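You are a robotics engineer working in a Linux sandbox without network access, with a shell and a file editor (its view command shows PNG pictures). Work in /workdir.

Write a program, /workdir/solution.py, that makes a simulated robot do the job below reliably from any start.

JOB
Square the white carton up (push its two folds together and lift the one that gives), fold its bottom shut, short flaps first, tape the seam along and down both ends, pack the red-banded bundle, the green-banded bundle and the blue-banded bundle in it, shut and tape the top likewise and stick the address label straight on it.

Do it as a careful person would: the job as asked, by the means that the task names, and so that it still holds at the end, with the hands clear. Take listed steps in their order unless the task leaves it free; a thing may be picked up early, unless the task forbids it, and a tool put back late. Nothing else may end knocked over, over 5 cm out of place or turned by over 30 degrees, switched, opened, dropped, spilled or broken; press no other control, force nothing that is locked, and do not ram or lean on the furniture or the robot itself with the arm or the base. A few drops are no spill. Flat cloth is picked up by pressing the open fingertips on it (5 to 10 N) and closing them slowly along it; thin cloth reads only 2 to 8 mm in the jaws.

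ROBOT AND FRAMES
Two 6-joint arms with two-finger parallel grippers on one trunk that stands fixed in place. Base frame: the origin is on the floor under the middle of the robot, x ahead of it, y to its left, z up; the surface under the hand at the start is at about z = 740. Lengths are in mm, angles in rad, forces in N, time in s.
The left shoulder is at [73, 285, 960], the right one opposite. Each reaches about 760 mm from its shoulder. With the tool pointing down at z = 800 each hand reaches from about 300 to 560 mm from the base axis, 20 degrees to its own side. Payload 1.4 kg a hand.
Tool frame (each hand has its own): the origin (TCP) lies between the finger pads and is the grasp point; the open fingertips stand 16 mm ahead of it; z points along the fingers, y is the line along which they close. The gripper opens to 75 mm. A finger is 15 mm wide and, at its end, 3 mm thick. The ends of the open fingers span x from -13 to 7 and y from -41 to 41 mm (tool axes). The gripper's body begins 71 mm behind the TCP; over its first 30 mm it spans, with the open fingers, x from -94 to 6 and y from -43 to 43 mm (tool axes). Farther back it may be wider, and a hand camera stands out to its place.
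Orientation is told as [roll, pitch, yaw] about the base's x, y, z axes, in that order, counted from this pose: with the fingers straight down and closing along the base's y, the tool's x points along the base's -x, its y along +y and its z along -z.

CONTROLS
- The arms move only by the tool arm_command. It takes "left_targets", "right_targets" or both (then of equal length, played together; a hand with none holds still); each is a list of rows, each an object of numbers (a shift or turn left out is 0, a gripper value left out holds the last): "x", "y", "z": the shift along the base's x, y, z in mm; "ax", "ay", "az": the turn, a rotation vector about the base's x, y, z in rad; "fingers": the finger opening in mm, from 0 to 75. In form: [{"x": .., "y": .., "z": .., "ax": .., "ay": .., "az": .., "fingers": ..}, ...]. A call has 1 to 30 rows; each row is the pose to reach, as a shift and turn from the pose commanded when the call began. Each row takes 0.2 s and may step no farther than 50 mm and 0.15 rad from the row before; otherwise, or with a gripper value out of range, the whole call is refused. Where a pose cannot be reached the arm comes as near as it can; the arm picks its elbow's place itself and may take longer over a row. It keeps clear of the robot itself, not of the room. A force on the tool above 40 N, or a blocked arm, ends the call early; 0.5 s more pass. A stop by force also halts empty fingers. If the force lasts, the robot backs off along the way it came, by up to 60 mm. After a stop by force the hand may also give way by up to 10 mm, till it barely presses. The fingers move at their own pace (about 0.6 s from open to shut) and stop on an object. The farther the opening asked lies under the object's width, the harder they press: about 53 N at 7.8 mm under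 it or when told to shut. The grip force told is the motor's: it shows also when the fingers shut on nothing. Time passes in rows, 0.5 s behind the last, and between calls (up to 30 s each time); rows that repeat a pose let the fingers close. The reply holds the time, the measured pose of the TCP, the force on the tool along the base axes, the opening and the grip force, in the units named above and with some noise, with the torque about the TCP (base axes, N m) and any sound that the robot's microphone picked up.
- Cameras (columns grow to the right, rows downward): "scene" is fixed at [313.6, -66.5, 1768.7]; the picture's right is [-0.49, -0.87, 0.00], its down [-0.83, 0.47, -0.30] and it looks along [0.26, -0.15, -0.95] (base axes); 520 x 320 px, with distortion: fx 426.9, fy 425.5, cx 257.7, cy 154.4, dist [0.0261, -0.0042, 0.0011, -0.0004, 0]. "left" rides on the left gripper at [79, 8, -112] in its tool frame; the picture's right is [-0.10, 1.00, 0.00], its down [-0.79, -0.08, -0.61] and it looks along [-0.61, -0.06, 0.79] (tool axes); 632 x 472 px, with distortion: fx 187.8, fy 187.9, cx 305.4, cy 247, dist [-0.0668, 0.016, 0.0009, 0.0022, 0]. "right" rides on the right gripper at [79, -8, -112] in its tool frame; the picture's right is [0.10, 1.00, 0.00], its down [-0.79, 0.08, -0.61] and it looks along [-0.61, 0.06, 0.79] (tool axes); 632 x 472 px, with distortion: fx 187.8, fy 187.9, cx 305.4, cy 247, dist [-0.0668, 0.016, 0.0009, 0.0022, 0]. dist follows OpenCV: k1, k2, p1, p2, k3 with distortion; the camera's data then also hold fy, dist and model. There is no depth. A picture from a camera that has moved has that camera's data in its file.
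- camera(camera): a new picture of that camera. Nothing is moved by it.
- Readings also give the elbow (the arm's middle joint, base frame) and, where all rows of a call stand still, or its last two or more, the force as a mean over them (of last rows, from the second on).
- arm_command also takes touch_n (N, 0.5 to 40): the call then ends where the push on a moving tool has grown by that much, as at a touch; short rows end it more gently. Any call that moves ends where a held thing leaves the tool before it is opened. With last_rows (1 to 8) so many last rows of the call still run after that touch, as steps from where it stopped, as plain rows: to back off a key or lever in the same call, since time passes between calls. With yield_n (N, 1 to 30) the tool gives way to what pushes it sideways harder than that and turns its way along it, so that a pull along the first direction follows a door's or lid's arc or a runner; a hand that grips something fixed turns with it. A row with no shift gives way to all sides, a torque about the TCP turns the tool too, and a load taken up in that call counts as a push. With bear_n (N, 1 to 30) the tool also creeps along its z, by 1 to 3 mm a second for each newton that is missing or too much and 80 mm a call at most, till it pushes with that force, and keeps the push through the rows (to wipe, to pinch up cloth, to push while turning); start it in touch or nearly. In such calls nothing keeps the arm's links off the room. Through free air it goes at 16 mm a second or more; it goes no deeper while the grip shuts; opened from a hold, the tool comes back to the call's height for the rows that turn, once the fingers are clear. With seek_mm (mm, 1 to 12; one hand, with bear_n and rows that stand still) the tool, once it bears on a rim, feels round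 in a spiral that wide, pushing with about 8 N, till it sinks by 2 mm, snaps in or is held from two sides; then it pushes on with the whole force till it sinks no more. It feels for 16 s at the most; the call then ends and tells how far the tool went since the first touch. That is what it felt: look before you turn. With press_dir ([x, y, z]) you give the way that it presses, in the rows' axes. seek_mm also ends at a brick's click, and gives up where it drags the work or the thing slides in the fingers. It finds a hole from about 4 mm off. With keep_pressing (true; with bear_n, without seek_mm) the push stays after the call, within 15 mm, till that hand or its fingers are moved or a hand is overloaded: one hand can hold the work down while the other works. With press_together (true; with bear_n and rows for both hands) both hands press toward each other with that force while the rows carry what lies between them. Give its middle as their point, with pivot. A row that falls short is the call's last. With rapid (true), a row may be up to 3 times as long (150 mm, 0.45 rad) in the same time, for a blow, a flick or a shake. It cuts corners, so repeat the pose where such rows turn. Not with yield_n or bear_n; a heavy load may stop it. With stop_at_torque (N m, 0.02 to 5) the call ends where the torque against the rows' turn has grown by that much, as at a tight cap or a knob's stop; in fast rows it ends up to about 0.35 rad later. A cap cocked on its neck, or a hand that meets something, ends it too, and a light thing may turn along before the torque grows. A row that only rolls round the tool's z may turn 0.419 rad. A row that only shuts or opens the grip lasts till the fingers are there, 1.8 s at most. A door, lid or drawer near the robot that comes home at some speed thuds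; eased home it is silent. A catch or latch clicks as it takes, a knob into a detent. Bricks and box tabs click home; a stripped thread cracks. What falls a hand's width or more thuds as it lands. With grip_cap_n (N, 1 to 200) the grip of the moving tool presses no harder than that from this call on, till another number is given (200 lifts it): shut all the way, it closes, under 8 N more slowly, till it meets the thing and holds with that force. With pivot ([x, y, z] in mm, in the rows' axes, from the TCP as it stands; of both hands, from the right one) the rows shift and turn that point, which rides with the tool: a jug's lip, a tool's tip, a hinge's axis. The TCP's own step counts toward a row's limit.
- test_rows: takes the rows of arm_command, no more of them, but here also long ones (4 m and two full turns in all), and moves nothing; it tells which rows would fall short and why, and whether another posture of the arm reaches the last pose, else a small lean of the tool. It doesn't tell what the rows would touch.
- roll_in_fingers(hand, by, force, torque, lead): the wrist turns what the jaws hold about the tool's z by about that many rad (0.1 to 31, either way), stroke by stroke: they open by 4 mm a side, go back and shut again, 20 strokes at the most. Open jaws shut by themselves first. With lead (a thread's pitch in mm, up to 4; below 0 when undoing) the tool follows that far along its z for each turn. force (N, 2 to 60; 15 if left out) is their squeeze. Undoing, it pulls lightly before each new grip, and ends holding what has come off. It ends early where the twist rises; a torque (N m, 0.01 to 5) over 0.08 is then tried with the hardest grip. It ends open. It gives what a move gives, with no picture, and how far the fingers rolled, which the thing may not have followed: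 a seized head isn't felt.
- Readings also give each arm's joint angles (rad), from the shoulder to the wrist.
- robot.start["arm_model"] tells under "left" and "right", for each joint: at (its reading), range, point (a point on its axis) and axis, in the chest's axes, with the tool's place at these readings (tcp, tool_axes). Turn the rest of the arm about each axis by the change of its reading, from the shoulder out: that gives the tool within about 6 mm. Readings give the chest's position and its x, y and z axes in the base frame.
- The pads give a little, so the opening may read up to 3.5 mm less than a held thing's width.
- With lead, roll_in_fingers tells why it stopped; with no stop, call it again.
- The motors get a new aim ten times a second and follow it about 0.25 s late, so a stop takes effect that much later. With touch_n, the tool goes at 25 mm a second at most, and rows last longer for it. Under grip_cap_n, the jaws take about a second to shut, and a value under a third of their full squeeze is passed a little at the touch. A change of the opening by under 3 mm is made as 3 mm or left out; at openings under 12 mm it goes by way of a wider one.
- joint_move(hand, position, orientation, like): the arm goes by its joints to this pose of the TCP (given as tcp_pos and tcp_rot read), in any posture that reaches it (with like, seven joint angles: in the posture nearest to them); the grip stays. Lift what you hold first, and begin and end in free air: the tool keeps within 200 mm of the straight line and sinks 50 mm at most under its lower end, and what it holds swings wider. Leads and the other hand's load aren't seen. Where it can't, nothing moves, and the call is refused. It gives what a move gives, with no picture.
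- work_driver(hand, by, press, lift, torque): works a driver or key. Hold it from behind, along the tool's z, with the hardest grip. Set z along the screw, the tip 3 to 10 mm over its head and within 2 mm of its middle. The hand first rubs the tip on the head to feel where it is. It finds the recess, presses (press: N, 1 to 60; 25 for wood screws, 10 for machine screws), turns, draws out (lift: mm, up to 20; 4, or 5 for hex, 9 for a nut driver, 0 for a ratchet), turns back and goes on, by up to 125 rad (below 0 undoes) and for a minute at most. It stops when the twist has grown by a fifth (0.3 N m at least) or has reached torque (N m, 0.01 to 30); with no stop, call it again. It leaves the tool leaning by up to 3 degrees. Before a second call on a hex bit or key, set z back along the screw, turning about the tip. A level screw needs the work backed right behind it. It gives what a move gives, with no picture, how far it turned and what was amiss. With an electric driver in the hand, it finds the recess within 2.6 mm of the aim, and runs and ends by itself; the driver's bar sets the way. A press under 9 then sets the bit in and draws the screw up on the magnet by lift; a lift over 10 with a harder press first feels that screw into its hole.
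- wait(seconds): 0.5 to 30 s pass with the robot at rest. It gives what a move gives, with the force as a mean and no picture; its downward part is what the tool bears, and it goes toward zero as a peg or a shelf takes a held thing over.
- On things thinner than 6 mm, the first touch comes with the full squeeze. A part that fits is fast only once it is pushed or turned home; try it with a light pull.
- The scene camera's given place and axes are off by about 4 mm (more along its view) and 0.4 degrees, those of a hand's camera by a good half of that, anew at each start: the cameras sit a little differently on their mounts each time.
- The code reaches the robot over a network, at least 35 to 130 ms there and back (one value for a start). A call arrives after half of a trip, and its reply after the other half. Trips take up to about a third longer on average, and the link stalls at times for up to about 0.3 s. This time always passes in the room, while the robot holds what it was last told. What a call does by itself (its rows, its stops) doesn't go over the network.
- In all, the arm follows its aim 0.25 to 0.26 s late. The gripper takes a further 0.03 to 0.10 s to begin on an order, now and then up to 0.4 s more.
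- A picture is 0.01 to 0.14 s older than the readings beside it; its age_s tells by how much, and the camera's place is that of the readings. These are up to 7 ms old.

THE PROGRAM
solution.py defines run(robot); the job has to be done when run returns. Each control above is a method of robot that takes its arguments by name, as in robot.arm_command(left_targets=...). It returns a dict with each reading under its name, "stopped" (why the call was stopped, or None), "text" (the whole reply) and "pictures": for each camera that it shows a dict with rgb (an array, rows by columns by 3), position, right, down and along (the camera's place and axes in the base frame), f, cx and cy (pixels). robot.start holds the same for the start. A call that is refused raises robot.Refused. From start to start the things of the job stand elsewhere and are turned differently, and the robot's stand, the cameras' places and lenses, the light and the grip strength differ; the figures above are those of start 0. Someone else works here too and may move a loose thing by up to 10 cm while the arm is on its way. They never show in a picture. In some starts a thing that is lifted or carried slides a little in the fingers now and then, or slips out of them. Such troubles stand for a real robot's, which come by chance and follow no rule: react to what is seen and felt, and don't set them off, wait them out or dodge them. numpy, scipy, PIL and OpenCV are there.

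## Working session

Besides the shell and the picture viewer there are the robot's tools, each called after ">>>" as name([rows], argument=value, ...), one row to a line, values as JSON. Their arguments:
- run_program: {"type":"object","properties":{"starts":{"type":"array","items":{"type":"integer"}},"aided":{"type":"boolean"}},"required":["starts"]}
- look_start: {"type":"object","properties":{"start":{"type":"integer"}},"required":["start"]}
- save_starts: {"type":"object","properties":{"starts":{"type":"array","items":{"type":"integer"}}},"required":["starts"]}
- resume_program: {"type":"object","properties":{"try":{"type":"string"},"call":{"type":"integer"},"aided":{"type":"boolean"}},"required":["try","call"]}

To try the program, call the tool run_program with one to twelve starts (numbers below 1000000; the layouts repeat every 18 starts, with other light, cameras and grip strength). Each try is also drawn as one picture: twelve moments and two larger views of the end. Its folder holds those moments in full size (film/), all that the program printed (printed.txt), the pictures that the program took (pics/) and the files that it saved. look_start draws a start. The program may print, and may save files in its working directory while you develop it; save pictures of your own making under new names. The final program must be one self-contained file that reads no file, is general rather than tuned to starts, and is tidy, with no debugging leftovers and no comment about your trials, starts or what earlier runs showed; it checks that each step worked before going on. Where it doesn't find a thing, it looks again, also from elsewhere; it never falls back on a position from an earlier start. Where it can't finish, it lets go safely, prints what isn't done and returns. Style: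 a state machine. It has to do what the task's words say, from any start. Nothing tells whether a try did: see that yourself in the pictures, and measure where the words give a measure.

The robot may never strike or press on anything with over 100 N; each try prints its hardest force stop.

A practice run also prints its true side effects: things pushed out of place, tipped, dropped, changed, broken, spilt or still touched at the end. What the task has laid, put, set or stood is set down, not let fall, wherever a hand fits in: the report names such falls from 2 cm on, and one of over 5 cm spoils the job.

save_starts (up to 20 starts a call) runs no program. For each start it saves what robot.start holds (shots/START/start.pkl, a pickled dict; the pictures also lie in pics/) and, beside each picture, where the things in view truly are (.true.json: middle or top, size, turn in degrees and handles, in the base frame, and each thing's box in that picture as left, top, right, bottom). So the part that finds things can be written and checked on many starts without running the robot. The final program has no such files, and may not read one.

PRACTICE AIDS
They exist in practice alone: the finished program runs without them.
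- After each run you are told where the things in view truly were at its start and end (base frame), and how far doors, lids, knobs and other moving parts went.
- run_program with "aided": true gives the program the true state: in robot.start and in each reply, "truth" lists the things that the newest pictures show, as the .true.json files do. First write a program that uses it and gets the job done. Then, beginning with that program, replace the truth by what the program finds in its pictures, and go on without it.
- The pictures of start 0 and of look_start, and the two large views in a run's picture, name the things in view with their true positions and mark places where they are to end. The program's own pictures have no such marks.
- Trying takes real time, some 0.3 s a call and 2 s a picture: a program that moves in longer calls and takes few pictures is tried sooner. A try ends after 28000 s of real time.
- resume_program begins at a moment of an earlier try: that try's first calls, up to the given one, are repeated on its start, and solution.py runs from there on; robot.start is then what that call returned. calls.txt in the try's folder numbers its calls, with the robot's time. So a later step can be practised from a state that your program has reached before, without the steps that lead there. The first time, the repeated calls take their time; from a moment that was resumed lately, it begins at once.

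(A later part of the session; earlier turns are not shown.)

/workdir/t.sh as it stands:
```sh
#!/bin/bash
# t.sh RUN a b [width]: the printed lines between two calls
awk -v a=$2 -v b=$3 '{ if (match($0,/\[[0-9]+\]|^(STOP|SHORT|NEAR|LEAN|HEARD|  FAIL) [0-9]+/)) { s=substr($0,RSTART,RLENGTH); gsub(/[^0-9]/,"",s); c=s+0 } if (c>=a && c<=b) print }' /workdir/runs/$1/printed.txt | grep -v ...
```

View /workdir/v/a.png

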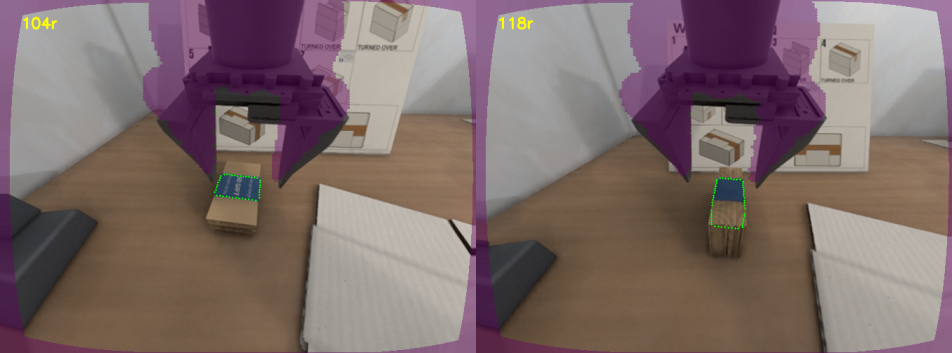

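```bash
cd /workdir; cat src/b_body.py; sed -n 150,358p src/a_core.py
```

```text
# ---------------------------------------------------------------- moving

SHELF_TOP = 856.0
SHELF = block(Pose(), (-130, -432, 815), (163, 432, SHELF_TOP))
FEET = [block(Pose(), (10, y - 45, SHELF_TOP), (125, y + 45, 930)) for y in (-300, 300)]
MAST = block(Pose(), (-125, -62, SHELF_TOP), (-16, 62, 1800))
ROW_MM, ROW_RAD = 46.0, 0.135
NO_LOAD = np.zeros((0, 4))
NEAR_TIP = np.clip(20 + 0.3 * hand_balls(0)[:, 2], 0, None)     # room that the fingers need not keep at work


def all_turns(directions=200, rolls=12):
    """Orientations spread evenly over all that there are."""
    k = np.arange(directions) + 0.5
    up, around = 1 - 2 * k / directions, k * math.pi * (3 - math.sqrt(5))
    ring = np.sqrt(1 - up ** 2)
    frames = np.array([axes(z, x=X) for z in np.column_stack([ring * np.cos(around), ring * np.sin(around), up])])
    return (frames[:, None] @ about(Z, np.arange(rolls) * 2 * math.pi / rolls)).reshape(-1, 3, 3)


TURNS = all_turns()


def padded(radii):
    """The radii of an arm's balls with the room that the robot keeps between its arms' links."""
    return radii + np.where(radii >= 35, 24, np.where(radii >= 19, 14, 4))


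def apart(balls, others):
    """The room between an arm's balls, for each of its postures, and the other's in any of theirs."""
    (centres, radii), spots = balls, others[0].reshape(-1, 3)
    squares = (centres ** 2).sum(-1)[..., None] + (spots ** 2).sum(-1) - 2 * centres @ spots.T
    gaps = np.sqrt(np.maximum(squares, 0)) - np.resize(padded(others[1]), len(spots)) - padded(radii)[:, None]
    return gaps.min((-1, -2))


class Step:
    """Where the tool is to be, the force that it is to exert at a point of it, and the opening."""

    def __init__(self, pose, push=None, fingers=None, point=TIP):
        self.pose, self.push, self.fingers, self.point = pose, push, fingers, point


def lag(arm):
    """How far the working point of a tool stands off its aim."""
    return arm.true_pose().at(arm.aim.point) - arm.aim.pose.at(arm.aim.point)


class Body:
    """Both arms, moved in terms of where the tools truly are."""

    def __init__(self, robot):
        self.robot = robot
        self.left, self.right = Arm('left'), Arm('right')
        self.arms = (self.left, self.right)
        self.things = {}
        self.random = np.random.default_rng(1)
        self.note(robot.start)
        for arm in self.arms:
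            arm.fingers, arm.sent = min(arm.opening, 75.0), arm.read
            arm.aim = Step(arm.true_pose())

    def other(self, arm):
        return self.right if arm is self.left else self.left

    def note(self, reply):
        for arm in self.arms:
            if arm.name + '_tcp_pos' in reply:
                R = Rotation.from_euler('xyz', reply[arm.name + '_tcp_rot']).as_matrix() @ READ_UPRIGHT
                arm.read = Pose(reply[arm.name + '_tcp_pos'], R)
                arm.q = arm.joints(arm.read)[0]
                arm.force = np.array(reply[arm.name + '_contact_force'], float)
                arm.opening, arm.angles = reply[arm.name + '_opening'], reply[arm.name + '_joint angles']
        return reply

    def by_joints(self, arm, pose):
        """Commands a pose close to the present one by the arm's joints. Tells whether it was taken."""
        angles = Rotation.from_matrix(pose.R @ READ_UPRIGHT).as_euler('xyz')
        with suppress(self.robot.Refused):
            reply = self.note(self.robot.joint_move(hand=arm.name, position=pose.p.tolist(), orientation=angles.tolist(),
                                                    like=list(arm.angles)))
            arm.sent = arm.read if reply['stopped'] else pose
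        return arm.sent is pose

    def rebase(self, arm):
        """Commands an arm to stay where it is, so that its command is known again after a stop."""
        arm.sent, arm.trim = arm.read, np.zeros(6)
        arm.aim = Step(arm.true_pose())
        self.by_joints(arm, arm.tool(np.clip(arm.order(arm.reach(arm.aim.pose)[0]), LOW + 0.01, HIGH - 0.01)))

    def command(self, arm, step):
        """The joint command that brings about a step, with as much of its push as the slack allows."""
        q = arm.reach(step.pose)[0]
        if not np.any(step.push):
            return arm.order(q)
        behind = np.clip(-lag(arm) @ unit(arm.aim.push), 0, 15) if np.any(arm.aim.push) else 0
        used = (arm.tool(arm.order(q)).p - step.pose.p) @ unit(arm.give(q, step.push, step.point)) + behind / 2
        strain = arm.strain(q, step.push, step.point) / max(1 - used / SLACK, 0.3)
        return arm.order(q, arm.torques(q, step.push / (1 if arm.held else max(strain, 1)), step.point))

    def play(self, paths, **options):
        """Sends rows of (joint command, opening), 30 to a call. Gives the reason of a stop, or None."""
        rows = {arm: [(arm.sent, None)] for arm in paths}
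        for k in range(max(map(len, paths.values()))):
            aims = {arm: path[min(k, len(path) - 1)] for arm, path in paths.items()}
            legs = {arm: (rows[arm][-1][0], arm.tool(np.clip(q, LOW, HIGH))) for arm, (q, _) in aims.items()}
            count = max(1, math.ceil(max(np.max(np.divide(a.gap(b), (49, 0.147))) for a, b in legs.values())))
            for arm, (a, b) in legs.items():
                rows[arm] += [(a.toward(b, (n + 1) / count), aims[arm][1]) for n in range(count)]
        slack = SLACK + 11 + (0 if arm.aim.push is None else 0.75 * SLACK_PER_N * norm(arm.aim.push))
        if arm.held and not options and norm(rows[arm][-1][0].p - arm.aim.pose.p) > slack:
            while len(rows[arm]) > 1 and self.by_joints(arm, rows[arm][1][0]):      # rows would end as blocked
                del rows[arm][0]
        for first in range(1, len(rows[arm]), 30):
            targets = {arm.name + '_targets': [arm.row(*aim) for aim in own[first:first + 30]] for arm, own in rows.items()}
            reply = self.note(self.robot.arm_command(**targets, **options))
            for arm, own in rows.items():
                arm.sent = own[first:first + 30][-1][0]
            stopped = reply['stopped'] or next((key for key in reply if 'out of reach' in key), None)
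            emptied = [arm for arm in paths if arm.opening < 0.7 * arm.held]
            for arm in emptied:
                arm.hold()
            pressing = {arm: [arm.aim] for arm in self.arms if not (arm in paths or arm.held or arm.aim.push is None)}
            for arm in self.arms if reply['stopped'] else paths if stopped else ():
                self.rebase(arm)
            if reply['stopped'] and pressing:       # a stop ends the other hand's push too
                self.follow(pressing, 60)
            if emptied:
                raise Failed(f'something has slipped from the {emptied[0].name} hand')
            if stopped:
                return stopped
        return None

    def follow(self, steps, speed=120.0, **options):
        """Takes one or both tools along straight lines through their steps, in time with each other."""
        steps = {arm: [Step(arm.attainable(step.pose, step.point), step.push, step.fingers, step.point) for step in own]
                 for arm, own in steps.items()}
        paths = {arm: [] for arm in steps}
        before = {arm: (arm.aim.pose, arm.joints(arm.sent)[0]) for arm in steps}
        for k in range(max(map(len, steps.values()))):
            legs, count = {}, 1
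            for arm, own in steps.items():
                step = own[min(k, len(own) - 1)]
                (start, q0), q1 = before[arm], self.command(arm, step)
                legs[arm] = (start, step, q0 - arm.reach(start)[0], q1 - arm.reach(step.pose)[0])
                for mm, rad in (start.gap(step.pose), arm.tool(q0).gap(arm.tool(q1))):
                    count = max(count, math.ceil(max(mm, 200 * rad) / min(0.2 * speed, 40)),
                                math.ceil(rad / 0.12))
                strain = norm(arm.tool(q1).p - step.pose.p) - norm(arm.tool(q0).p - start.p)
                count = max(count, math.ceil(strain / 6))
                before[arm] = (step.pose, q1)
            for arm, (start, step, extra0, extra1) in legs.items():
                for part in np.arange(1, count + 1) / count:
                    q = arm.reach(start.toward(step.pose, part))[0]
                    paths[arm].append((q + extra0 + part * (extra1 - extra0), step.fingers))
        for arm, own in steps.items():
            arm.aim = own[-1]
        stopped = self.play(paths, **options)
        if stopped and 'touch_n' not in options:
            raise Stopped('a move was cut short: ' + stopped)
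        return stopped

    def move(self, arm, pose, fingers=None, push=None, point=TIP, speed=120.0, **options):
        return self.follow({arm: [Step(pose, push, fingers, point)]}, speed, **options)

    def shift(self, arm, by, **options):
        return self.move(arm, arm.aim.pose + by, **options)

    def grip(self, arm, fingers, **options):
        """Opens or shuts the fingers where they are, and gives the opening reached."""
        if fingers > 0:
            arm.hold()
        self.play({arm: [(arm.joints(arm.sent)[0], fingers)] * 2}, **options)
        return arm.opening

    def settle(self, arm, within=0.8, tries=3):
        """Works off what joint friction leaves between the aim and the tool, in free air."""
        aim = arm.aim
        for _ in range(tries):
            now = arm.true_pose()
            change = arm.reach(aim.pose)[0] - arm.reach(now)[0]
            part = min(1.0, (28 - norm(arm.force)) / (norm(arm.reckoned(arm.q, STIFFNESS * change)) + 1))
            if norm(now.at(TIP) - aim.pose.at(TIP)) < within or part < 0.1:
                break
            arm.trim = np.clip(arm.trim + part * change, -0.04, 0.04)
            try:
                self.follow({arm: [aim]})
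            except Stopped:
                self.follow({arm: [aim]}, 60)
                break

    # ------------------------------------------------------------ finding a way

    @staticmethod
    def body_room(arm, q, opening=None, load=None):
        """The least distance of the arm at readings q from the trunk and from its own upper links."""
        centres, radii = arm.balls(q, opening, load, as_read=True)
        least = (SHELF.distance(centres[..., 3:, :]) - radii[3:] + 7 * (radii[3:] < 8)).min(-1)
        for part in (MAST, *FEET):
            least = np.minimum(least, (part.distance(centres[..., 6:, :]) - radii[6:]).min(-1) - 4)
        own = norm(centres[..., LINKS:, None, :] - centres[..., None, :5, :]) - radii[LINKS:, None] - (70, 70, 52, 28, 24)
        shoulder = norm(centres[..., LINKS:, :] - arm.base) - radii[LINKS:] - 75
        return np.minimum(least, np.minimum(own.min((-1, -2)), shoulder.min(-1)))

    def clearance(self, arm, q, opening=None, load=None, ignore=(), other_q=None, touching=False):
        """The least distance of the arm at readings q from the table, the things and the robot."""
        centres, radii = arm.balls(q, opening, load)
        if touching:
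            radii[LINKS:LINKS + len(NEAR_TIP)] -= NEAR_TIP
        least = np.minimum((centres[..., 2] - radii).min(-1) - TABLE, self.body_room(arm, q, opening, load))
        for name, thing in self.things.items():
            if not name.startswith(tuple(ignore)):
                least = np.minimum(least, (thing.distance(centres) - radii).min(-1))
        if 'arm' not in ignore:
            other = self.other(arm)
            places = [other.q, other.joints(other.sent)[0]] if other_q is None else other_q
            least = np.minimum(least, apart((centres, radii), other.balls(places)))
        return least

    def rate(self, arm, poses, push=None, point=TIP, **options):
        """Scores an array of poses by their room to the joint limits and to things; below 0 is unfit."""
        q, room = arm.reach(poses)
        score = np.minimum(room / 0.15, 1)
        fit = room > 0
        if fit.any():
            parts = np.array_split(q[fit], fit.sum() // 300 + 1)
            free = np.concatenate([self.clearance(arm, part, **options) for part in parts])
            if push is not None:
                sent = q[fit] + arm.torques(q[fit], np.broadcast_to(push, poses.p.shape)[fit], point) / STIFFNESS
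                free = np.minimum(free, self.body_room(arm, sent, options.get('opening')))
            score[fit] = np.minimum(score[fit], free / 20)
        return score

    @staticmethod
    def sequence(scores, turns=TURNS, stiff=0.5):
        """The numbers of the orientations, one for each array of scores, that score best and differ least."""
        fit = [np.flatnonzero(score > max(score.max() - 0.6, -0.5)) for score in scores]
        if not all(map(len, fit)):
            raise Failed('no posture fits')
        cost, came = (1 - scores[0][fit[0]]) ** 2, []
        for score, before, now in zip(scores[1:], fit, fit[1:]):
            apart = (3 - turns[now].reshape(-1, 9) @ turns[before].reshape(-1, 9).T)    # about the angle squared
            total = cost + stiff * apart * (1 + 4 * apart)
            came.append(total.argmin(1))
            cost = total.min(1) + (1 - score[now]) ** 2
        path = [int(cost.argmin())]
        for back in came[::-1]:
            path.append(back[path[-1]])
        chosen = [among[k] for among, k in zip(fit, path[::-1])]
        return chosen, min(score[k] for score, k in zip(scores, chosen))

    def way(self, arm, goal, margin, ignore, barred):
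        """Corners of a free path in joint space from the arm's aim to the goal, shunning barred postures."""
        start = arm.reach(arm.aim.pose)[0]
        ends = np.array([start, goal])
        at_ends = np.minimum(self.clearance(arm, ends, ignore=ignore) - 1, margin)
        lever = np.array([550, 550, 420, 260, 190, 120])
        least_out = min(arm.outreach(ends).min() - 20, 110)

        def free(a, b):
            q = np.linspace(a, b, int(np.abs(b - a) @ lever / 14) + 2)
            away = norm((q[:, None] - ends) * lever)
            need = np.minimum(margin, (at_ends + 0.12 * away).min(-1))
            if any((norm((q - one) * lever) < np.minimum(away.min(-1), 110)).any() for one in barred):
                return False
            return (arm.outreach(q) >= least_out).all() and all(
                (self.clearance(arm, q[k::4], ignore=ignore) >= need[k::4]).all() for k in range(min(4, len(q))))

        if free(start, goal):
            return [start, goal]
        trees = [[(start, None)], [(goal, None)]]
        for tree, end in zip(trees, ends):
            tool = arm.tool(end)
            for retreat in (Z, -tool.R[:, 2], unit(Z - tool.R[:, 2] + 1e-6)):
                parent = 0
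                for q, room in zip(*arm.joints(stack([tool + far * retreat for far in (40, 80, 130)]))):
                    if room < 0 or not free(tree[parent][0], q):
                        break
                    tree.append((q, parent))
                    parent = len(tree) - 1
        for k in range(1500):
            spread, margin = 0.25 + k / 500, max(margin * 0.9985, 3)
            target = np.clip(start + self.random.random() * (goal - start) + self.random.normal(0, spread, 6),
                             LOW + 0.05, HIGH - 0.05)
            target[0] = np.clip(target[0], ends[:, 0].min() - 0.5, ends[:, 0].max() + 0.5)
            joined = []
            for tree in (trees if k % 2 else trees[::-1]):
                near = int(norm((np.array([node[0] for node in tree]) - target) * lever).argmin())
                if not joined:
                    target = tree[near][0] + (target - tree[near][0]) * min(
                        1.0, self.random.uniform(40, 200) / norm((target - tree[near][0]) * lever))
                if not free(tree[near][0], target):
                    break
                tree.append((target, near))
                joined.append(tree)
            if len(joined) == 2:
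                halves = []
                for tree in trees:
                    index, half = len(tree) - 1, []
                    while index is not None:
                        half.append(tree[index][0])
                        index = tree[index][1]
                    halves.append(half)
                path = halves[0][::-1] + halves[1][1:]
                for _ in range(40):
                    i, j = sorted(self.random.integers(0, len(path) - 1, 2))
                    a, b = (path[n] + self.random.random() * (path[n + 1] - path[n]) for n in (i, j))
                    if i < j and free(a, b):
                        path[i + 1:j + 1] = [a, b]
                return path
        raise Failed(f'no free way for the {arm.name} arm')

    def travel(self, arm, pose, fingers=None, margin=18.0, ignore=(), pace=1.0):
        """Goes to a pose through free air, around whatever is known to be in the way."""
        pose, barred = arm.attainable(pose), []
        goal = arm.reach(pose)[0]
        for _ in range(3):
            corners = self.way(arm, goal, margin + 12 * len(barred), ignore, barred)
            dense = np.vstack([np.linspace(a, b, int(np.abs(b - a).max() / 0.004) + 2)
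                               for a, b in zip(corners, corners[1:])])
            if not self.run_along(arm, dense, fingers, pace):
                arm.aim = Step(pose)
                return
            barred.append(arm.q)
            reached = int(norm(dense - arm.q).argmin())
            self.run_along(arm, dense[max(reached - 45, 0):reached + 1][::-1], None, pace)
        raise Failed(f'the {arm.name} arm is stopped on its way')

    def run_along(self, arm, dense, fingers, pace):
        """Plays a densely given path in joint space, easing in and out."""
        tools = arm.tool(np.vstack([dense[:1], dense]))
        angles = norm(turn_of(tools.R[1:] @ np.swapaxes(tools.R[:-1], -1, -2)))
        rows = np.cumsum(np.maximum(norm(np.diff(tools.p, axis=0)) / ROW_MM, angles / ROW_RAD)) / pace
        marks = np.linspace(0, rows[-1], math.ceil(rows[-1]) + 1)
        marks = np.r_[marks[min(1, len(marks) - 1)] / 2, marks[1:-1], max(rows[-1] - 0.2, 0), rows[-1]]
        arm.trim, arm.aim = np.zeros(6), Step(arm.true_pose(dense[-1]))
        path = [dense[min(np.searchsorted(rows, mark), len(dense) - 1)] for mark in np.sort(marks)]
        return self.play({arm: [(arm.order(q), fingers) for q in path]})

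    def distance(self, points):
        d = np.abs(self.pose.local(points)) - self.half
        return norm(np.maximum(d, 0)) + np.minimum(d.max(-1), 0)

    def hides(self, eye, points):
        """Which of the points lie behind the block, seen from the eye."""
        origin, way = self.pose.local(eye), (points - eye) @ self.pose.R + 1e-9
        a, b = (-self.half - origin) / way, (self.half - origin) / way
        enter, leave = np.minimum(a, b).max(-1), np.maximum(a, b).min(-1)
        return (enter < leave) & (leave > 0) & (enter < 1 - 5 / norm(way))


def block(pose, low, high):
    low, high = np.array(low, float), np.array(high, float)
    return Block(pose @ Pose((low + high) / 2), high - low)


def solve(residual, x, prior, scale, rounds=5):
    """Robust least squares; prior holds each unknown's spread about zero. Gives them and their doubt."""
    x, prior = np.array(x, float), np.asarray(prior, float)
    for k in range(rounds):
        r = residual(x)
        if k % 3 == 0:
            J = np.array([(residual(x + 0.01 * e) - r) / 0.01 for e in np.eye(len(x))]).T
        width = scale * max(1.0, 2.0 ** (rounds - 3 - k))
        weight = 1 / (width ** 2 + r ** 2)
        H = J.T @ (J * weight[:, None]) + np.diag(prior ** -2.0)
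        x -= np.linalg.solve(H, J.T @ (weight * r) + x / prior ** 2)
    return x, np.sqrt(np.diag(np.linalg.inv(H)))


# ---------------------------------------------------------------- arm model

LOW = np.array([-2.583, -1.536, 0.035, -1.536, 0.035, -2.059])
HIGH = np.array([3.019, 2.059, 3.054, 1.536, 3.107, 2.059])
STIFFNESS = np.array([80, 80, 80, 10, 10, 10.0])               # N m per rad, of the joint servos
FLEX = np.array([0.08, 0.08, 0.03, 0.35, 0.35, 0.35]) * DEG    # rad per N m, unseen by the encoders
PLAY = np.array([0, 0, 0, 0.13, 0.13, 0]) * DEG
SLACK, SLACK_PER_N = 56.0, 4.0                                 # an arm farther off its command counts as blocked
UPPER_ARM, FOREARM, ELBOW_BEND = 264.0, math.hypot(245, 60), math.atan2(60, 245)
WRIST_TO_TOOL = np.array([44.0, 0, 166.3])
LINK_RADII = (42, 42, 52, 48, 44, 40, 40, 42, 42, 33, 34)       # balls in the upper arm, the forearm and the wrist
LINKS = len(LINK_RADII)
TIP = np.array([0, 0, 16.0])
READ_UPRIGHT = np.diag([-1.0, 1.0, -1.0])
TILTS = turn(sorted((tilt for tilt in grid(*[span(18, 3) * DEG] * 3) if norm(tilt) < 20 * DEG), key=norm))


def hand_balls(opening):
    """The gripper and its camera as balls (x, y, z, radius) in the tool frame."""
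    balls = []
    for side in (1, -1):
        for z, xs, r in ((14, (-6, 4), 2), (5, (-13, -4, 4), 3), (-7, (-22, -9, 3), 4.5), (-21, (-32, -15, 1), 7),
                         (-37, (-46, -24, -2), 10), (-58, (-80, -55, -30, -5), 14)):
            balls += [(x, side * (opening / 2 + r), z, r) for x in xs]
        balls += [(x, side * 26, -86, 19) for x in (-77, -44, -11)]
    balls += [(x, 0, -86, 19) for x in (-77, -11)] + [(-44, 0, z, 35) for z in (-120, -155, -190)]
    balls += [(10, 0, -125, 14), (40, 0, -125, 14), (82, -9, -120, 24), (82, 9, -120, 24)]
    return np.array(balls, float)


class Arm:
    """One arm: its kinematics, what was last read from it, and how far these readings are off."""

    def __init__(self, name):
        self.name, self.side = name, 1 if name == 'left' else -1
        self.base = np.array([60.0, 300.0 * self.side, 960.0])
        self.tool_axes = np.array([[1.0, 0, 0], [0, 0, -self.side], [0, self.side, 0]])
        self.errors = np.zeros(15)      # joint zeros (deg), base shift (mm), camera mount (mm, deg)
        self.fingers = 75.0
        self.hold()
        self.trim = np.zeros(6)
        self.q = self.angles = self.read = self.sent = self.aim = self.force = self.opening = self.mount = None

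    def hold(self, grip=None, balls=(), weight=0.0):
        """Notes what the hand holds: the tool's pose in its frame, balls that fill it, and its weight."""
        self.load, self.held = np.reshape(balls, (-1, 4)).astype(float), 0.0 if grip is None else self.opening
        self.grasp, self.weight = grip, (0.0, TIP)
        if grip is not None:
            self.load[:, :3] = grip.local(self.load[:, :3])
            self.weight = (weight, grip.local(0 * X))

    def chain(self, q):
        """Tool pose, joint places and joint axes for joint angles (or an array of them)."""
        q = np.asarray(q, float)
        R0 = about(Z, -self.side * q[..., 0])
        R1, R2, R3 = (R0 @ about(Y, q[..., 1:k].sum(-1)) for k in (2, 3, 4))
        R4 = R3 @ about(-self.side * X, q[..., 4])
        R = R4 @ about(Y, q[..., 5]) @ self.tool_axes
        shoulder = self.base + 20 * R0[..., 0]
        elbow = shoulder + UPPER_ARM * R1[..., 2]
        wrist = elbow + R2 @ np.array([-60.0, 0, 245])
        cross = wrist + 74 * R3[..., 2]
        places = np.stack([shoulder - 20 * R0[..., 0], shoulder, elbow, wrist, cross, cross], -2)
        ways = np.stack([-self.side * R0[..., 2], R0[..., 1], R0[..., 1], R0[..., 1],
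                         -self.side * R3[..., 0], R4[..., 1]], -2)
        return Pose(cross + R @ WRIST_TO_TOOL, R), places, ways

    def tool(self, q):
        return self.chain(q)[0]

    @staticmethod
    def outreach(q):
        """How far the wrist's crossing lies in front of the arm's first axis; 0 for an elbow near straight."""
        upper, fore = q[..., 1], q[..., 1] + q[..., 2] - ELBOW_BEND
        out = 20 + UPPER_ARM * np.sin(upper) + FOREARM * np.sin(fore) + 74 * np.sin(q[..., 1:4].sum(-1))
        return out * (fore - upper > 0.2)

    def joints(self, pose):
        """Joint angles for a tool pose (or an array of them), and their least room to a limit."""
        d = pose.p - pose.R @ WRIST_TO_TOOL - self.base
        heading = np.arctan2(d[..., 1], d[..., 0])
        R = about(Z, -heading) @ pose.R
        q4 = np.arccos(np.clip(-self.side * R[..., 1, 2], -1, 1))
        pitch = np.arctan2(R[..., 0, 2], R[..., 2, 2])
        roll = about(-self.side * X, -q4) @ about(Y, -pitch) @ R @ self.tool_axes.T
        out = np.hypot(d[..., 0], d[..., 1]) - 20 - 74 * np.sin(pitch)
        up = d[..., 2] - 74 * np.cos(pitch)
        c = (out ** 2 + up ** 2 - UPPER_ARM ** 2 - FOREARM ** 2) / (2 * UPPER_ARM * FOREARM)
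        bend = np.arccos(np.clip(c, -1, 1))
        q1 = np.arctan2(out, up) - np.arctan2(FOREARM * np.sin(bend), UPPER_ARM + FOREARM * np.cos(bend))
        q2 = bend + ELBOW_BEND
        q = np.stack([-self.side * heading, q1, q2, wrap(pitch - q1 - q2), q4,
                      np.arctan2(roll[..., 0, 2], roll[..., 0, 0])], -1)
        room = np.minimum(np.minimum(q - LOW, HIGH - q).min(-1), 0.7 * (bend - 0.29) - 3 * np.maximum(c - 1, 0))
        return q, room

    def torques(self, q, force, point):
        """Joint torques (N m) that a force at a point of the tool gives."""
        tool, places, ways = self.chain(q)
        levers = tool.at(point)[..., None, :] - places
        return (ways * np.cross(levers, np.asarray(force)[..., None, :])).sum(-1) / 1000

    def reckoned(self, q, torque):
        """The force on the tool that the robot reckons from these joint torques."""
        tool, places, ways = self.chain(q)
        return np.linalg.lstsq(np.hstack([np.cross(ways, tool.p - places) / 1000, ways]), torque, rcond=None)[0][:3]

    def give(self, q, force, point):
        """How the command has to lie off the tool for a force at one of its points."""
        return self.tool(q + self.torques(q, force, point) * (1 / STIFFNESS + FLEX)).p - self.tool(q).p

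    def strain(self, q, force, point):
        """The part of the slack that a force uses up."""
        return (norm(self.give(q, force, point)) - SLACK_PER_N * norm(force)) / SLACK

    def sag(self, q, outside=0.0):
        """How far the links bend beyond the encoders, under their weight and outside torques."""
        tool, places, ways = self.chain(q)
        masses = ((1.24, (places[1] + places[2]) / 2), (0.85, (places[2] + places[3]) / 2),
                  (0.46, 0.3 * places[3] + 0.7 * places[4]), (0.35, tool.at([-44, 0, -160])),
                  (0.6, tool.at([-35, 0, -90])))
        torque = np.zeros(6) + outside
        for k, (mass, centre) in enumerate(masses):
            torque[:k + 2] += (ways * np.cross(centre - places, -9.81e-3 * mass * Z)).sum(-1)[:k + 2]
        return FLEX * torque + PLAY * np.tanh(torque / 0.05)

    def order(self, q, torque=0.0):
        """The joint command that holds the arm at q, carries its load and exerts these torques."""
        torque = torque + self.torques(q, self.weight[0] * Z, self.weight[1])
        return q - self.sag(q, -torque) + torque / STIFFNESS + self.trim

    def row(self, pose, fingers):
        """A row of arm_command that leads to a pose."""
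        values = np.r_[pose.p - self.sent.p, turn_of(pose.R @ self.sent.R.T)]
        row = dict(zip(('x', 'y', 'z', 'ax', 'ay', 'az'), map(float, values)))
        if fingers is not None:
            row['fingers'] = self.fingers = float(fingers)
        return row

    def bent(self):
        """The joints as read, with the bending that the present load gives."""
        strain = self.q - self.joints(self.sent)[0]
        strain -= np.clip(strain, -0.7 * DEG, 0.7 * DEG)
        return self.q + self.sag(self.q, strain * STIFFNESS)

    def true_pose(self, bent=None, errors=None):
        bent = self.bent() if bent is None else bent
        errors = self.errors if errors is None else errors
        return self.tool(bent + errors[:6] * DEG) + errors[6:9]

    def reach(self, pose):
        """The readings at which the tool truly stands at this pose, and their room to the limits."""
        q, room = self.joints(pose + -self.errors[6:9])
        q = q - self.errors[:6] * DEG
        return q, np.minimum(room, np.minimum(q - LOW, HIGH - q).min(-1))

    def attainable(self, pose, point=TIP):
        """A pose, tilted about a point of the tool as little as it takes to be within reach."""
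        if self.reach(pose)[1] > -0.015:
            return pose
        poses = placed(pose.at(point), TILTS @ pose.R, point)
        fit = self.reach(poses)[1] > 0
        if not fit.any():
            raise Failed(f'the {self.name} arm cannot reach {np.round(pose.p)}')
        return poses[fit.argmax()]

    def balls(self, q, opening=None, load=None, as_read=False):
        """Centres and radii of balls that fill the arm and its load, for readings q."""
        errors = self.errors * (not as_read)
        tool, places, ways = self.chain(np.asarray(q) + errors[:6] * DEG)
        hand = np.vstack([hand_balls(self.fingers if opening is None else opening),
                          self.load if load is None else load])
        links = [places[..., a, :] * (1 - t) + places[..., a + 1, :] * t
                 for a, t in ((1, 0.45), (1, 0.7), (1, 1), (2, 0.25), (2, 0.5), (2, 0.75), (3, 0.6))]
        links += [places[..., a, :] + self.side * far * ways[..., a, :] for a, far in ((3, 22), (3, -22), (4, 48), (4, 70))]
        centres = np.concatenate([np.stack(links, -2), tool.at(hand[:, :3])], -2) + errors[6:9]
        return centres, np.r_[LINK_RADII, hand[:, 3]]
```

```bash
cd /workdir; cat src/j_stand.py; ./t.sh 121_start168 225 320 190
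```

```text
# ---------------------------------------------------------------- standing the carton up

def carton_corners(carton):
    return np.vstack([carton.flap(side, end).at(grid((-half_width(side), half_width(side)), (0, FLAP), [BOARD]))
                      for side, end in carton.angles])


def sight_carton(job, shot, reach, loose=(), rise=0.01, guesses=({},)):
    """The carton as it shows in a picture, or None. Guesses hold angles of its flaps, the likeliest first."""
    others = [thing for name, thing in job.things.items() if not name.startswith(('carton', 'wall'))]
    fits = [locate_carton(shot, job.carton.folded(angles), reach, dict(loose), rise, others) for angles in guesses]
    found, part = max(fits, key=lambda one: one[1] + 0.08 * (one is fits[0]))
    if part < 0.38:
        return None
    job.note_carton(found.at(found.pose + (job.carton.pose.p - found.pose.p) * Z))
    return found


def find_carton(job, loose=(), guesses=({},), along=None):
    """Looks for the carton from one place above it after another, till two pictures agree.

    Along is an axis of the carton; looking along it shows best how the boards beside it lean.
    """
    seen, reach = {}, 45
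    for number in range(6):
        corners, pose = carton_corners(job.carton), job.carton.pose
        corners = corners[corners[:, 2] > corners[:, 2].max() - 85]
        if along is None or number > 3:
            shot = job.look_from(job.right, corners, (210, 340), 0.65, number > 0)
        else:
            way = pose.R @ along * np.sign(pose.local(job.right.base) @ along)
            shot = job.look_from(job.right, corners, (250, 360), 0.93, number > 0, unit(Z + 0.85 * way))
        found = sight_carton(job, shot, reach, loose, guesses=guesses)
        for earlier, other in seen.items() if found else ():
            if norm(carton_corners(found) - carton_corners(other)).max() < 14:
                job.carton_views = earlier, shot
                both = (fit_carton(job.carton_views, one, loose) for one in (found, other))
                job.note_carton(max(both, key=lambda one: one[1])[0])
                return job.carton
        seen, reach = (seen | {shot: found}, 45) if found else (seen, 130)
    raise Failed('the carton is not to be seen')


def glance(job, arm):
    """The carton as an arm sees it from where it stands, so that the arm's errors there drop out."""
    return sight_carton(job, job.shot(arm), 30, rise=4) or job.carton


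def hover(job, arm, pose, fingers, eye=None):
    """Brings a hand to a pose that is given by a function of the carton, and gives the carton as seen then."""
    job.travel(arm, pose(job.carton), fingers)
    carton = glance(job, eye or arm)
    job.move(arm, pose(carton))
    job.settle(arm, 1.5)
    return carton


def hand_room(carton, poses, opening, ignore=()):
    """How far the hand keeps from the carton at each of the tool poses."""
    balls = hand_balls(opening)
    centres = poses.at(balls[:, :3])
    return np.min([(part.distance(centres) - balls[:, 3]).min(-1) for name, part in carton.blocks().items()
                   if not name.startswith(ignore)], 0)


def flap_pinches(side):
    """Tool poses, in a flap's frame, that take it by the free edge."""
    turns = np.concatenate([about(Z, span(72, 8) * DEG) @ axes(-Y, y=s * Z) for s in (1, -1)])
    return join(*(placed([x, FLAP - 10, BOARD / 2], turns, [-3, 0, 4]) for x in span(half_width(side) - 21, 18)))


def pinches(carton, end):
    """Tool poses, in the carton's frame, that take one of the flaps at one of its ends."""
    return join(*(carton.at(Pose()).flap(side, end) @ flap_pinches(side) for side in SIDES))


def drawn_off(grips):
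    """Pinches of a flap, in the carton's frame, drawn back clear of its edge."""
    return grips + 45 * unit(np.sign(grips.p[..., 2:]) * Z - grips.R[..., 2])


def plan_carry(job, carton, end, goals, worth):
    """The score, the arm, the pinch at one end and the goal that serve best to carry the carton."""
    grips, options = pinches(carton, end), []
    room = np.minimum(hand_room(carton.at(Pose()), grips, 24) / 10, 1 - 0.2 * (np.abs(grips.p[:, 0]) > 95))
    grips, room = grips[room > 0.25], room[room > 0.25]
    for arm in job.arms:
        ease = dict(opening=24, touching=True, ignore=('arm', 'carton'))
        first = np.min([room] + [job.rate(arm, carton.pose @ tools, **ease) for tools in (grips, drawn_off(grips))], 0)
        among = np.argsort(-first)[:120]
        ends = goals[:, None] @ grips[among]
        last = np.minimum(np.minimum(arm.reach(ends)[1], arm.reach(ends + 40 * Z)[1]) / 0.25, 1)
        score = np.minimum(last, first[among])
        score = np.where(score > 0.25, score + 0.2 * (last + first[among]) + worth[:, None], -9)
        i, j = np.unravel_index(np.argsort(-score, axis=None)[:80], score.shape)
        score = np.where(job.rate(arm, ends[i, j], **ease) > 0.4, score[i, j], -9)
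        options.append((score.max(), arm, grips[among[j[score.argmax()]]], goals[i[score.argmax()]]))
    return max(options, key=lambda option: option[0])


def pinch_flap(job, arm, grip):
    """Shuts the fingers on a flap, and gives the carton as the hand has seen it."""
    job.rest(job.other(arm))
    carton = hover(job, arm, lambda seen: seen.pose @ drawn_off(grip), 30)
    job.move(arm, carton.pose @ grip, speed=50)
    job.settle(arm, 2.5, 1)
    job.trace('at the flap')
    if not 1 < job.grip(arm, 0) < 5:
        job.move(arm, carton.pose @ drawn_off(grip), 30)
        raise Failed("the carton's flap was not gripped")
    return carton


def carry_carton(job, arm, grip, goal):
    """Takes the carton by a flap and stands it at a goal."""
    pinch_flap(job, arm, grip)
    job.take(arm, 'carton', grip, job.carton.at(Pose()).balls(), 0.9)
    job.shift(arm, 30 * Z, speed=60)
    job.trace('lifted')
    set_carton_down(job, arm, goal)


def set_carton_down(job, arm, goal):
    pose, away = goal @ arm.grasp, goal @ drawn_off(arm.grasp)
    job.travel(arm, pose + 30 * Z, pace=0.7)
    job.settle(arm, 3, 1)
    job.trace('carried')
    job.move(arm, pose, speed=40)
    job.move(arm, pose, push=-1.5 * Z, speed=40)
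    job.trace('down')
    job.grip(arm, 30)
    job.note_carton(job.carton.at(goal).righted())
    job.move(arm, away, speed=60)
    job.trace('let go')


def plan_swivel(job, goal):
    """The score of turning the lying carton clockwise to a goal, and the poses of both tools.

    One hand pushes on the edge of its near upper flap, the other on the far one.
    """
    own, options = job.carton.at(Pose()), []
    path = stack([job.carton.pose.toward(goal, part) for part in np.linspace(0, 1, 5)])
    room = job.table_room(path[1:].at(own.balls()[:, :3]), ('carton',), 140).min()
    slants = grid(span(20, 10), span(40, 10), (0, 180))
    turns = about(X, slants[:, 0] * DEG) @ about(Y, slants[:, 1] * DEG) @ about(Z, slants[:, 2] * DEG) @ READ_UPRIGHT
    for arm, end in ((job.left, BOTTOM), (job.right, TOP)):
        flap = own.flap('front', end)
        pushes = flap @ placed([-70 * arm.side * flap.R[0, 0], FLAP + 9, 0], turns, -6 * Z)
        away = Pose(flap.R @ [0, 15, 0]) @ pushes
        poses = join(path[:1, None] @ away + 45 * Z, path[:1, None] @ away, path[:, None] @ pushes,
                     path[-1:, None] @ away, path[-1:, None] @ away + 45 * Z)
        score = job.rate(arm, poses, opening=0, ignore=('arm', 'carton')).min(0) - np.abs(slants) @ [0.008, 0.004, 0]
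        options.append([(score[k], poses[:, k], arm.balls(arm.reach(poses[::2, k])[0], 0)) for k in np.argsort(-score)[:12]])
    pairs = []
    for (first, left, (ours, radii)), (second, right, (theirs, _)) in product(*options):
        between = min(apart((one, radii), (other, radii)) for one, other in zip(ours, theirs))
        pairs.append((min(first, second, room / 25, 0.2 + between / 30), {job.left: left, job.right: right}))
    return max(pairs, key=lambda pair: pair[0])


def swivel(job, goal, tools):
    job.rest(job.right)
    for arm in job.arms:
        job.travel(arm, tools[arm][0], 0)
    job.follow({arm: [Step(pose) for pose in tools[arm][1:]] for arm in job.arms}, 60)
    job.note_carton(job.carton.at(goal))
    job.trace('swivelled')


def stand_up(job):
    """Stands the carton on its top flaps; first it is turned, if no hand gets at a bottom flap."""
    job.rest(job.left)
    carton = find_carton(job, along=Z)
    if abs(carton.skew) > 25 * DEG:
        raise Failed('the carton has not stayed open')
    changes = grid(span(60, 30), span(60, 30), np.arange(-48, 100, 12))
    goals = slid(work_place(job, ON_FLAPS), changes)
    room = job.table_room(goals.at(grid((-113, 0, 113), (-78, 0, 78), [-120])), ('carton',), 35)
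    worth = np.tile(np.minimum(room / 15, 1) - np.abs(changes) @ [0.001, 0.001, 0.002] - 1, 2)
    goals = join(*(goals @ Pose(R=about(axis, math.pi)) for axis in (X, Y)))
    score, *plan = plan_carry(job, carton, BOTTOM, goals, worth)
    options = []
    for angle, drift in grid((25, 35, 45, 55), (-1, -0.6, 0, 0.5, 1)) if score < 0.8 else ():
        goal = slid(carton.pose, (0, 0, -angle)) + about(Z, -angle / 2 * DEG) @ carton.pose.R[:, 2] * angle * drift
        ease, tools = plan_swivel(job, goal)
        if ease > 0.2:
            later = plan_carry(job, carton.at(slid(goal, (-12, 0, 6))), BOTTOM, goals, worth)[0]
            options.append((min(later, 0.4 + ease) - angle / 200, goal, tools))
    best = max(options, key=lambda option: option[0], default=(-9,))
    job.trace('stand', round(score, 2), round(best[0], 2))
    if max(score, best[0]) < -1:
        raise Failed('the carton cannot be stood up')
    if best[0] > score + 0.2:
        swivel(job, *best[1:])
        return stand_up
    carry_carton(job, *plan)
    return line_up


def line_up(job):
    """Sets the standing carton where both hands can work at its top."""
    job.rest(job.left)
    carton = find_carton(job)
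    work = work_place(job, carton.pose.p[2])
    here, there = work_scores(job, stack([carton.pose, work]))
    job.trace('line up', round(here, 2), round(there, 2), work.p, round(yaw_of(work) / DEG))
    if here > min(0.5, 0.7 * there) or np.max(np.divide(carton.pose.gap(work), (11, 4 * DEG))) < 1:
        return pack if carton.taped and len(job.packed) < len(BANDS) else fold_short
    if carton.closing:
        score, *plan = plan_slide(job, work)
    else:
        score, *plan = plan_carry(job, carton, TOP, stack([work, slid(work, (0, 0, 180))]), np.zeros(2))
    if score < 0:
        raise Failed('the carton cannot be set in place')
    (carry_between if carton.closing else carry_carton)(job, *plan)
    return line_up
 [225] 105 6 | [344. -95. 816.] yaw -96 [ 0. -1. 0.] th 106 L0 R-0 F0 B0 | l2,2,2 r0,-1,-2
 [226] 115 5.5 | [345. -82. 810.] yaw -96 [-0. -1. 0.] th 117 L0 R-0 F0 B0 | l2,2,2 r-1,1,-2
 [227] 127 4.5 | [347. -69. 802.] yaw -96 [ 0. -1. 0.] th 129 L0 R-0 F0 B0 | l2,2,2 r-1,1,-2
 [228] 138 4 | [347. -63. 797.] yaw -96 [ 0. -1. 0.] th 135 L0 R-0 F0 B0 | l2,2,2 r9,-8,-2
 [229] 138 4 | [347. -62. 797.] yaw -96 [ 0. -1. 0.] th 135 L0 R-0 F0 B0 | l2,2,2 r9,-8,-2
 [230] 125 2 | [346. -69. 802.] yaw -96 [ 0. -1. 0.] th 128 L0 R-0 F0 B0 | l2,2,2 r1,6,-2
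 [231] 108 1 | [344. -89. 814.] yaw -96 [-0. -1. 0.] th 110 L0 R-0 F0 B0 | l2,2,2 r3,5,-1
 [232] 95 0 | [ 343. -105. 818.] yaw -96 [-0. -1. 0.] th 97 L0 R-0 F0 B0 | l2,2,2 r0,2,0
[233] -> stand_up t=446 real=681
 find_carton (1 -2 -1 y-0.6 s-0 2 -0 1 -0)
 [239] stand -9.0 0.51 | [ 340. -124. 818.] yaw -96 [ 0. -1. 0.] th 83 L0 R-0 F0 B0 | l2,1,2 r-0,1,0
 [243] swivelled | [ 365. -120. 817.] yaw -135 [ 0. -1. 0.] th 76 L0 R-0 F1 B0 | l1,3,-2 r0,3,-2
[243] -> stand_up t=493 real=753
 find_carton (-19 -24 0 y-0.0 s-23 2 2 4 -0)
 [248] stand 1.16 -9 | [ 365. -120. 817.] yaw -135 [-0. -1. 0.] th 76 L0 R-0 F1 B0 | l1,1,1 r-0,2,-0
 [254] at the flap | [ 366. -120. 818.] yaw -136 [-0. -1. -0.02] th 76 L0 R-0 F1 B1 | l0,0,1 r1,2,-1
 FAIL 256 Failed the carton's flap was not gripped at: stand_up:2064 < carry_carton:1983 < pinch_flap:1977
stand_up: the carton's flap was not gripped
[259] -> review_carton t=538 real=815
 [263] review [ 0.95 0.05 0.24 -0.07 0.32 -0.08] | [ 364. -116. 816.] yaw -137 [ 0. -1. 0.] th 76 L0 R-0 F1 B1 | l1,-0,1 r-1,0,-0
[263] -> stand_up t=0 real=876
 find_carton (-0 -5 0 y-0.2 s-2 3 3 3 -1)
 [268] stand 1.16 -9 | [ 364. -116. 817.] yaw -137 [-0. -1. 0.] th 76 L0 R-0 F1 B1 | l1,0,1 r1,2,-1
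 [273] at the flap | [ 364. -116. 817.] yaw -137 [ 0. -1. 0.] th 76 L0 R-0 F1 B1 | l1,0,1 r1,1,0
 [275] lifted | [ 365. -115. 830.] yaw -137 [-0.12 -0.99 -0. ] th 84 L0 R-0 F1 B-0 | l1,-0,1 r0,1,1
 [277] carried | [ 416. -236. 892.] yaw -100 [0.07 0.29 0.96] th 103 L-0 R-1 F1 B-2 | l1,0,-0 r-1,1,1
 [279] down | [ 424. -231. 884.] yaw -98 [-0. 0.35 0.94] th 103 L-0 R3 F1 B-1 f3 | l1,0,-0 r-4,11,11
 [281] let go | [ 441. -232. 881.] yaw -98 [0. 0.24 0.97] th 104 L-0 R1 F1 B-1 | l1,0,-0 r-0,-1,-3
[281] -> line_up t=623 real=983
 FAIL 293 Failed the carton is not to be seen at: line_up:2071 < g:3343 < find_carton:1908
line_up: the carton is not to be seen
[296] -> review_carton t=684 real=1073
 [300] review [0.67 0.42 0.37 0.19 0.27 0.27] | [ 441. -232. 881.] yaw -98 [-0. 0.24 0.97] th 104 L-0 R1 F1 B-1 | l1,0,-0 r-1,-1,0
[300] -> line_up t=0 real=1129
 find_carton (11 4 -13 y-0.1 s12 1 -1 -1 3)
 [308] line up -6.76 0.11 [ 380. -224. 867.52] -100 | [ 441. -232. 881.] yaw -98 [-0. 0.24 0.97] th 104 L-0 R1 F1 B-1 | l1,0,-0 r-2,0,-1
 [317] at the flap | [ 441. -232. 881.] yaw -98 [-0. 0.24 0.97] th 104 L-0 R1 F1 B-1 | l-0,-1,-1 r-1,-0,-0
 FAIL 319 Failed the carton's flap was not gripped at: line_up:2083 < carry_carton:1983 < pinch_flap:1977
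end 319
```

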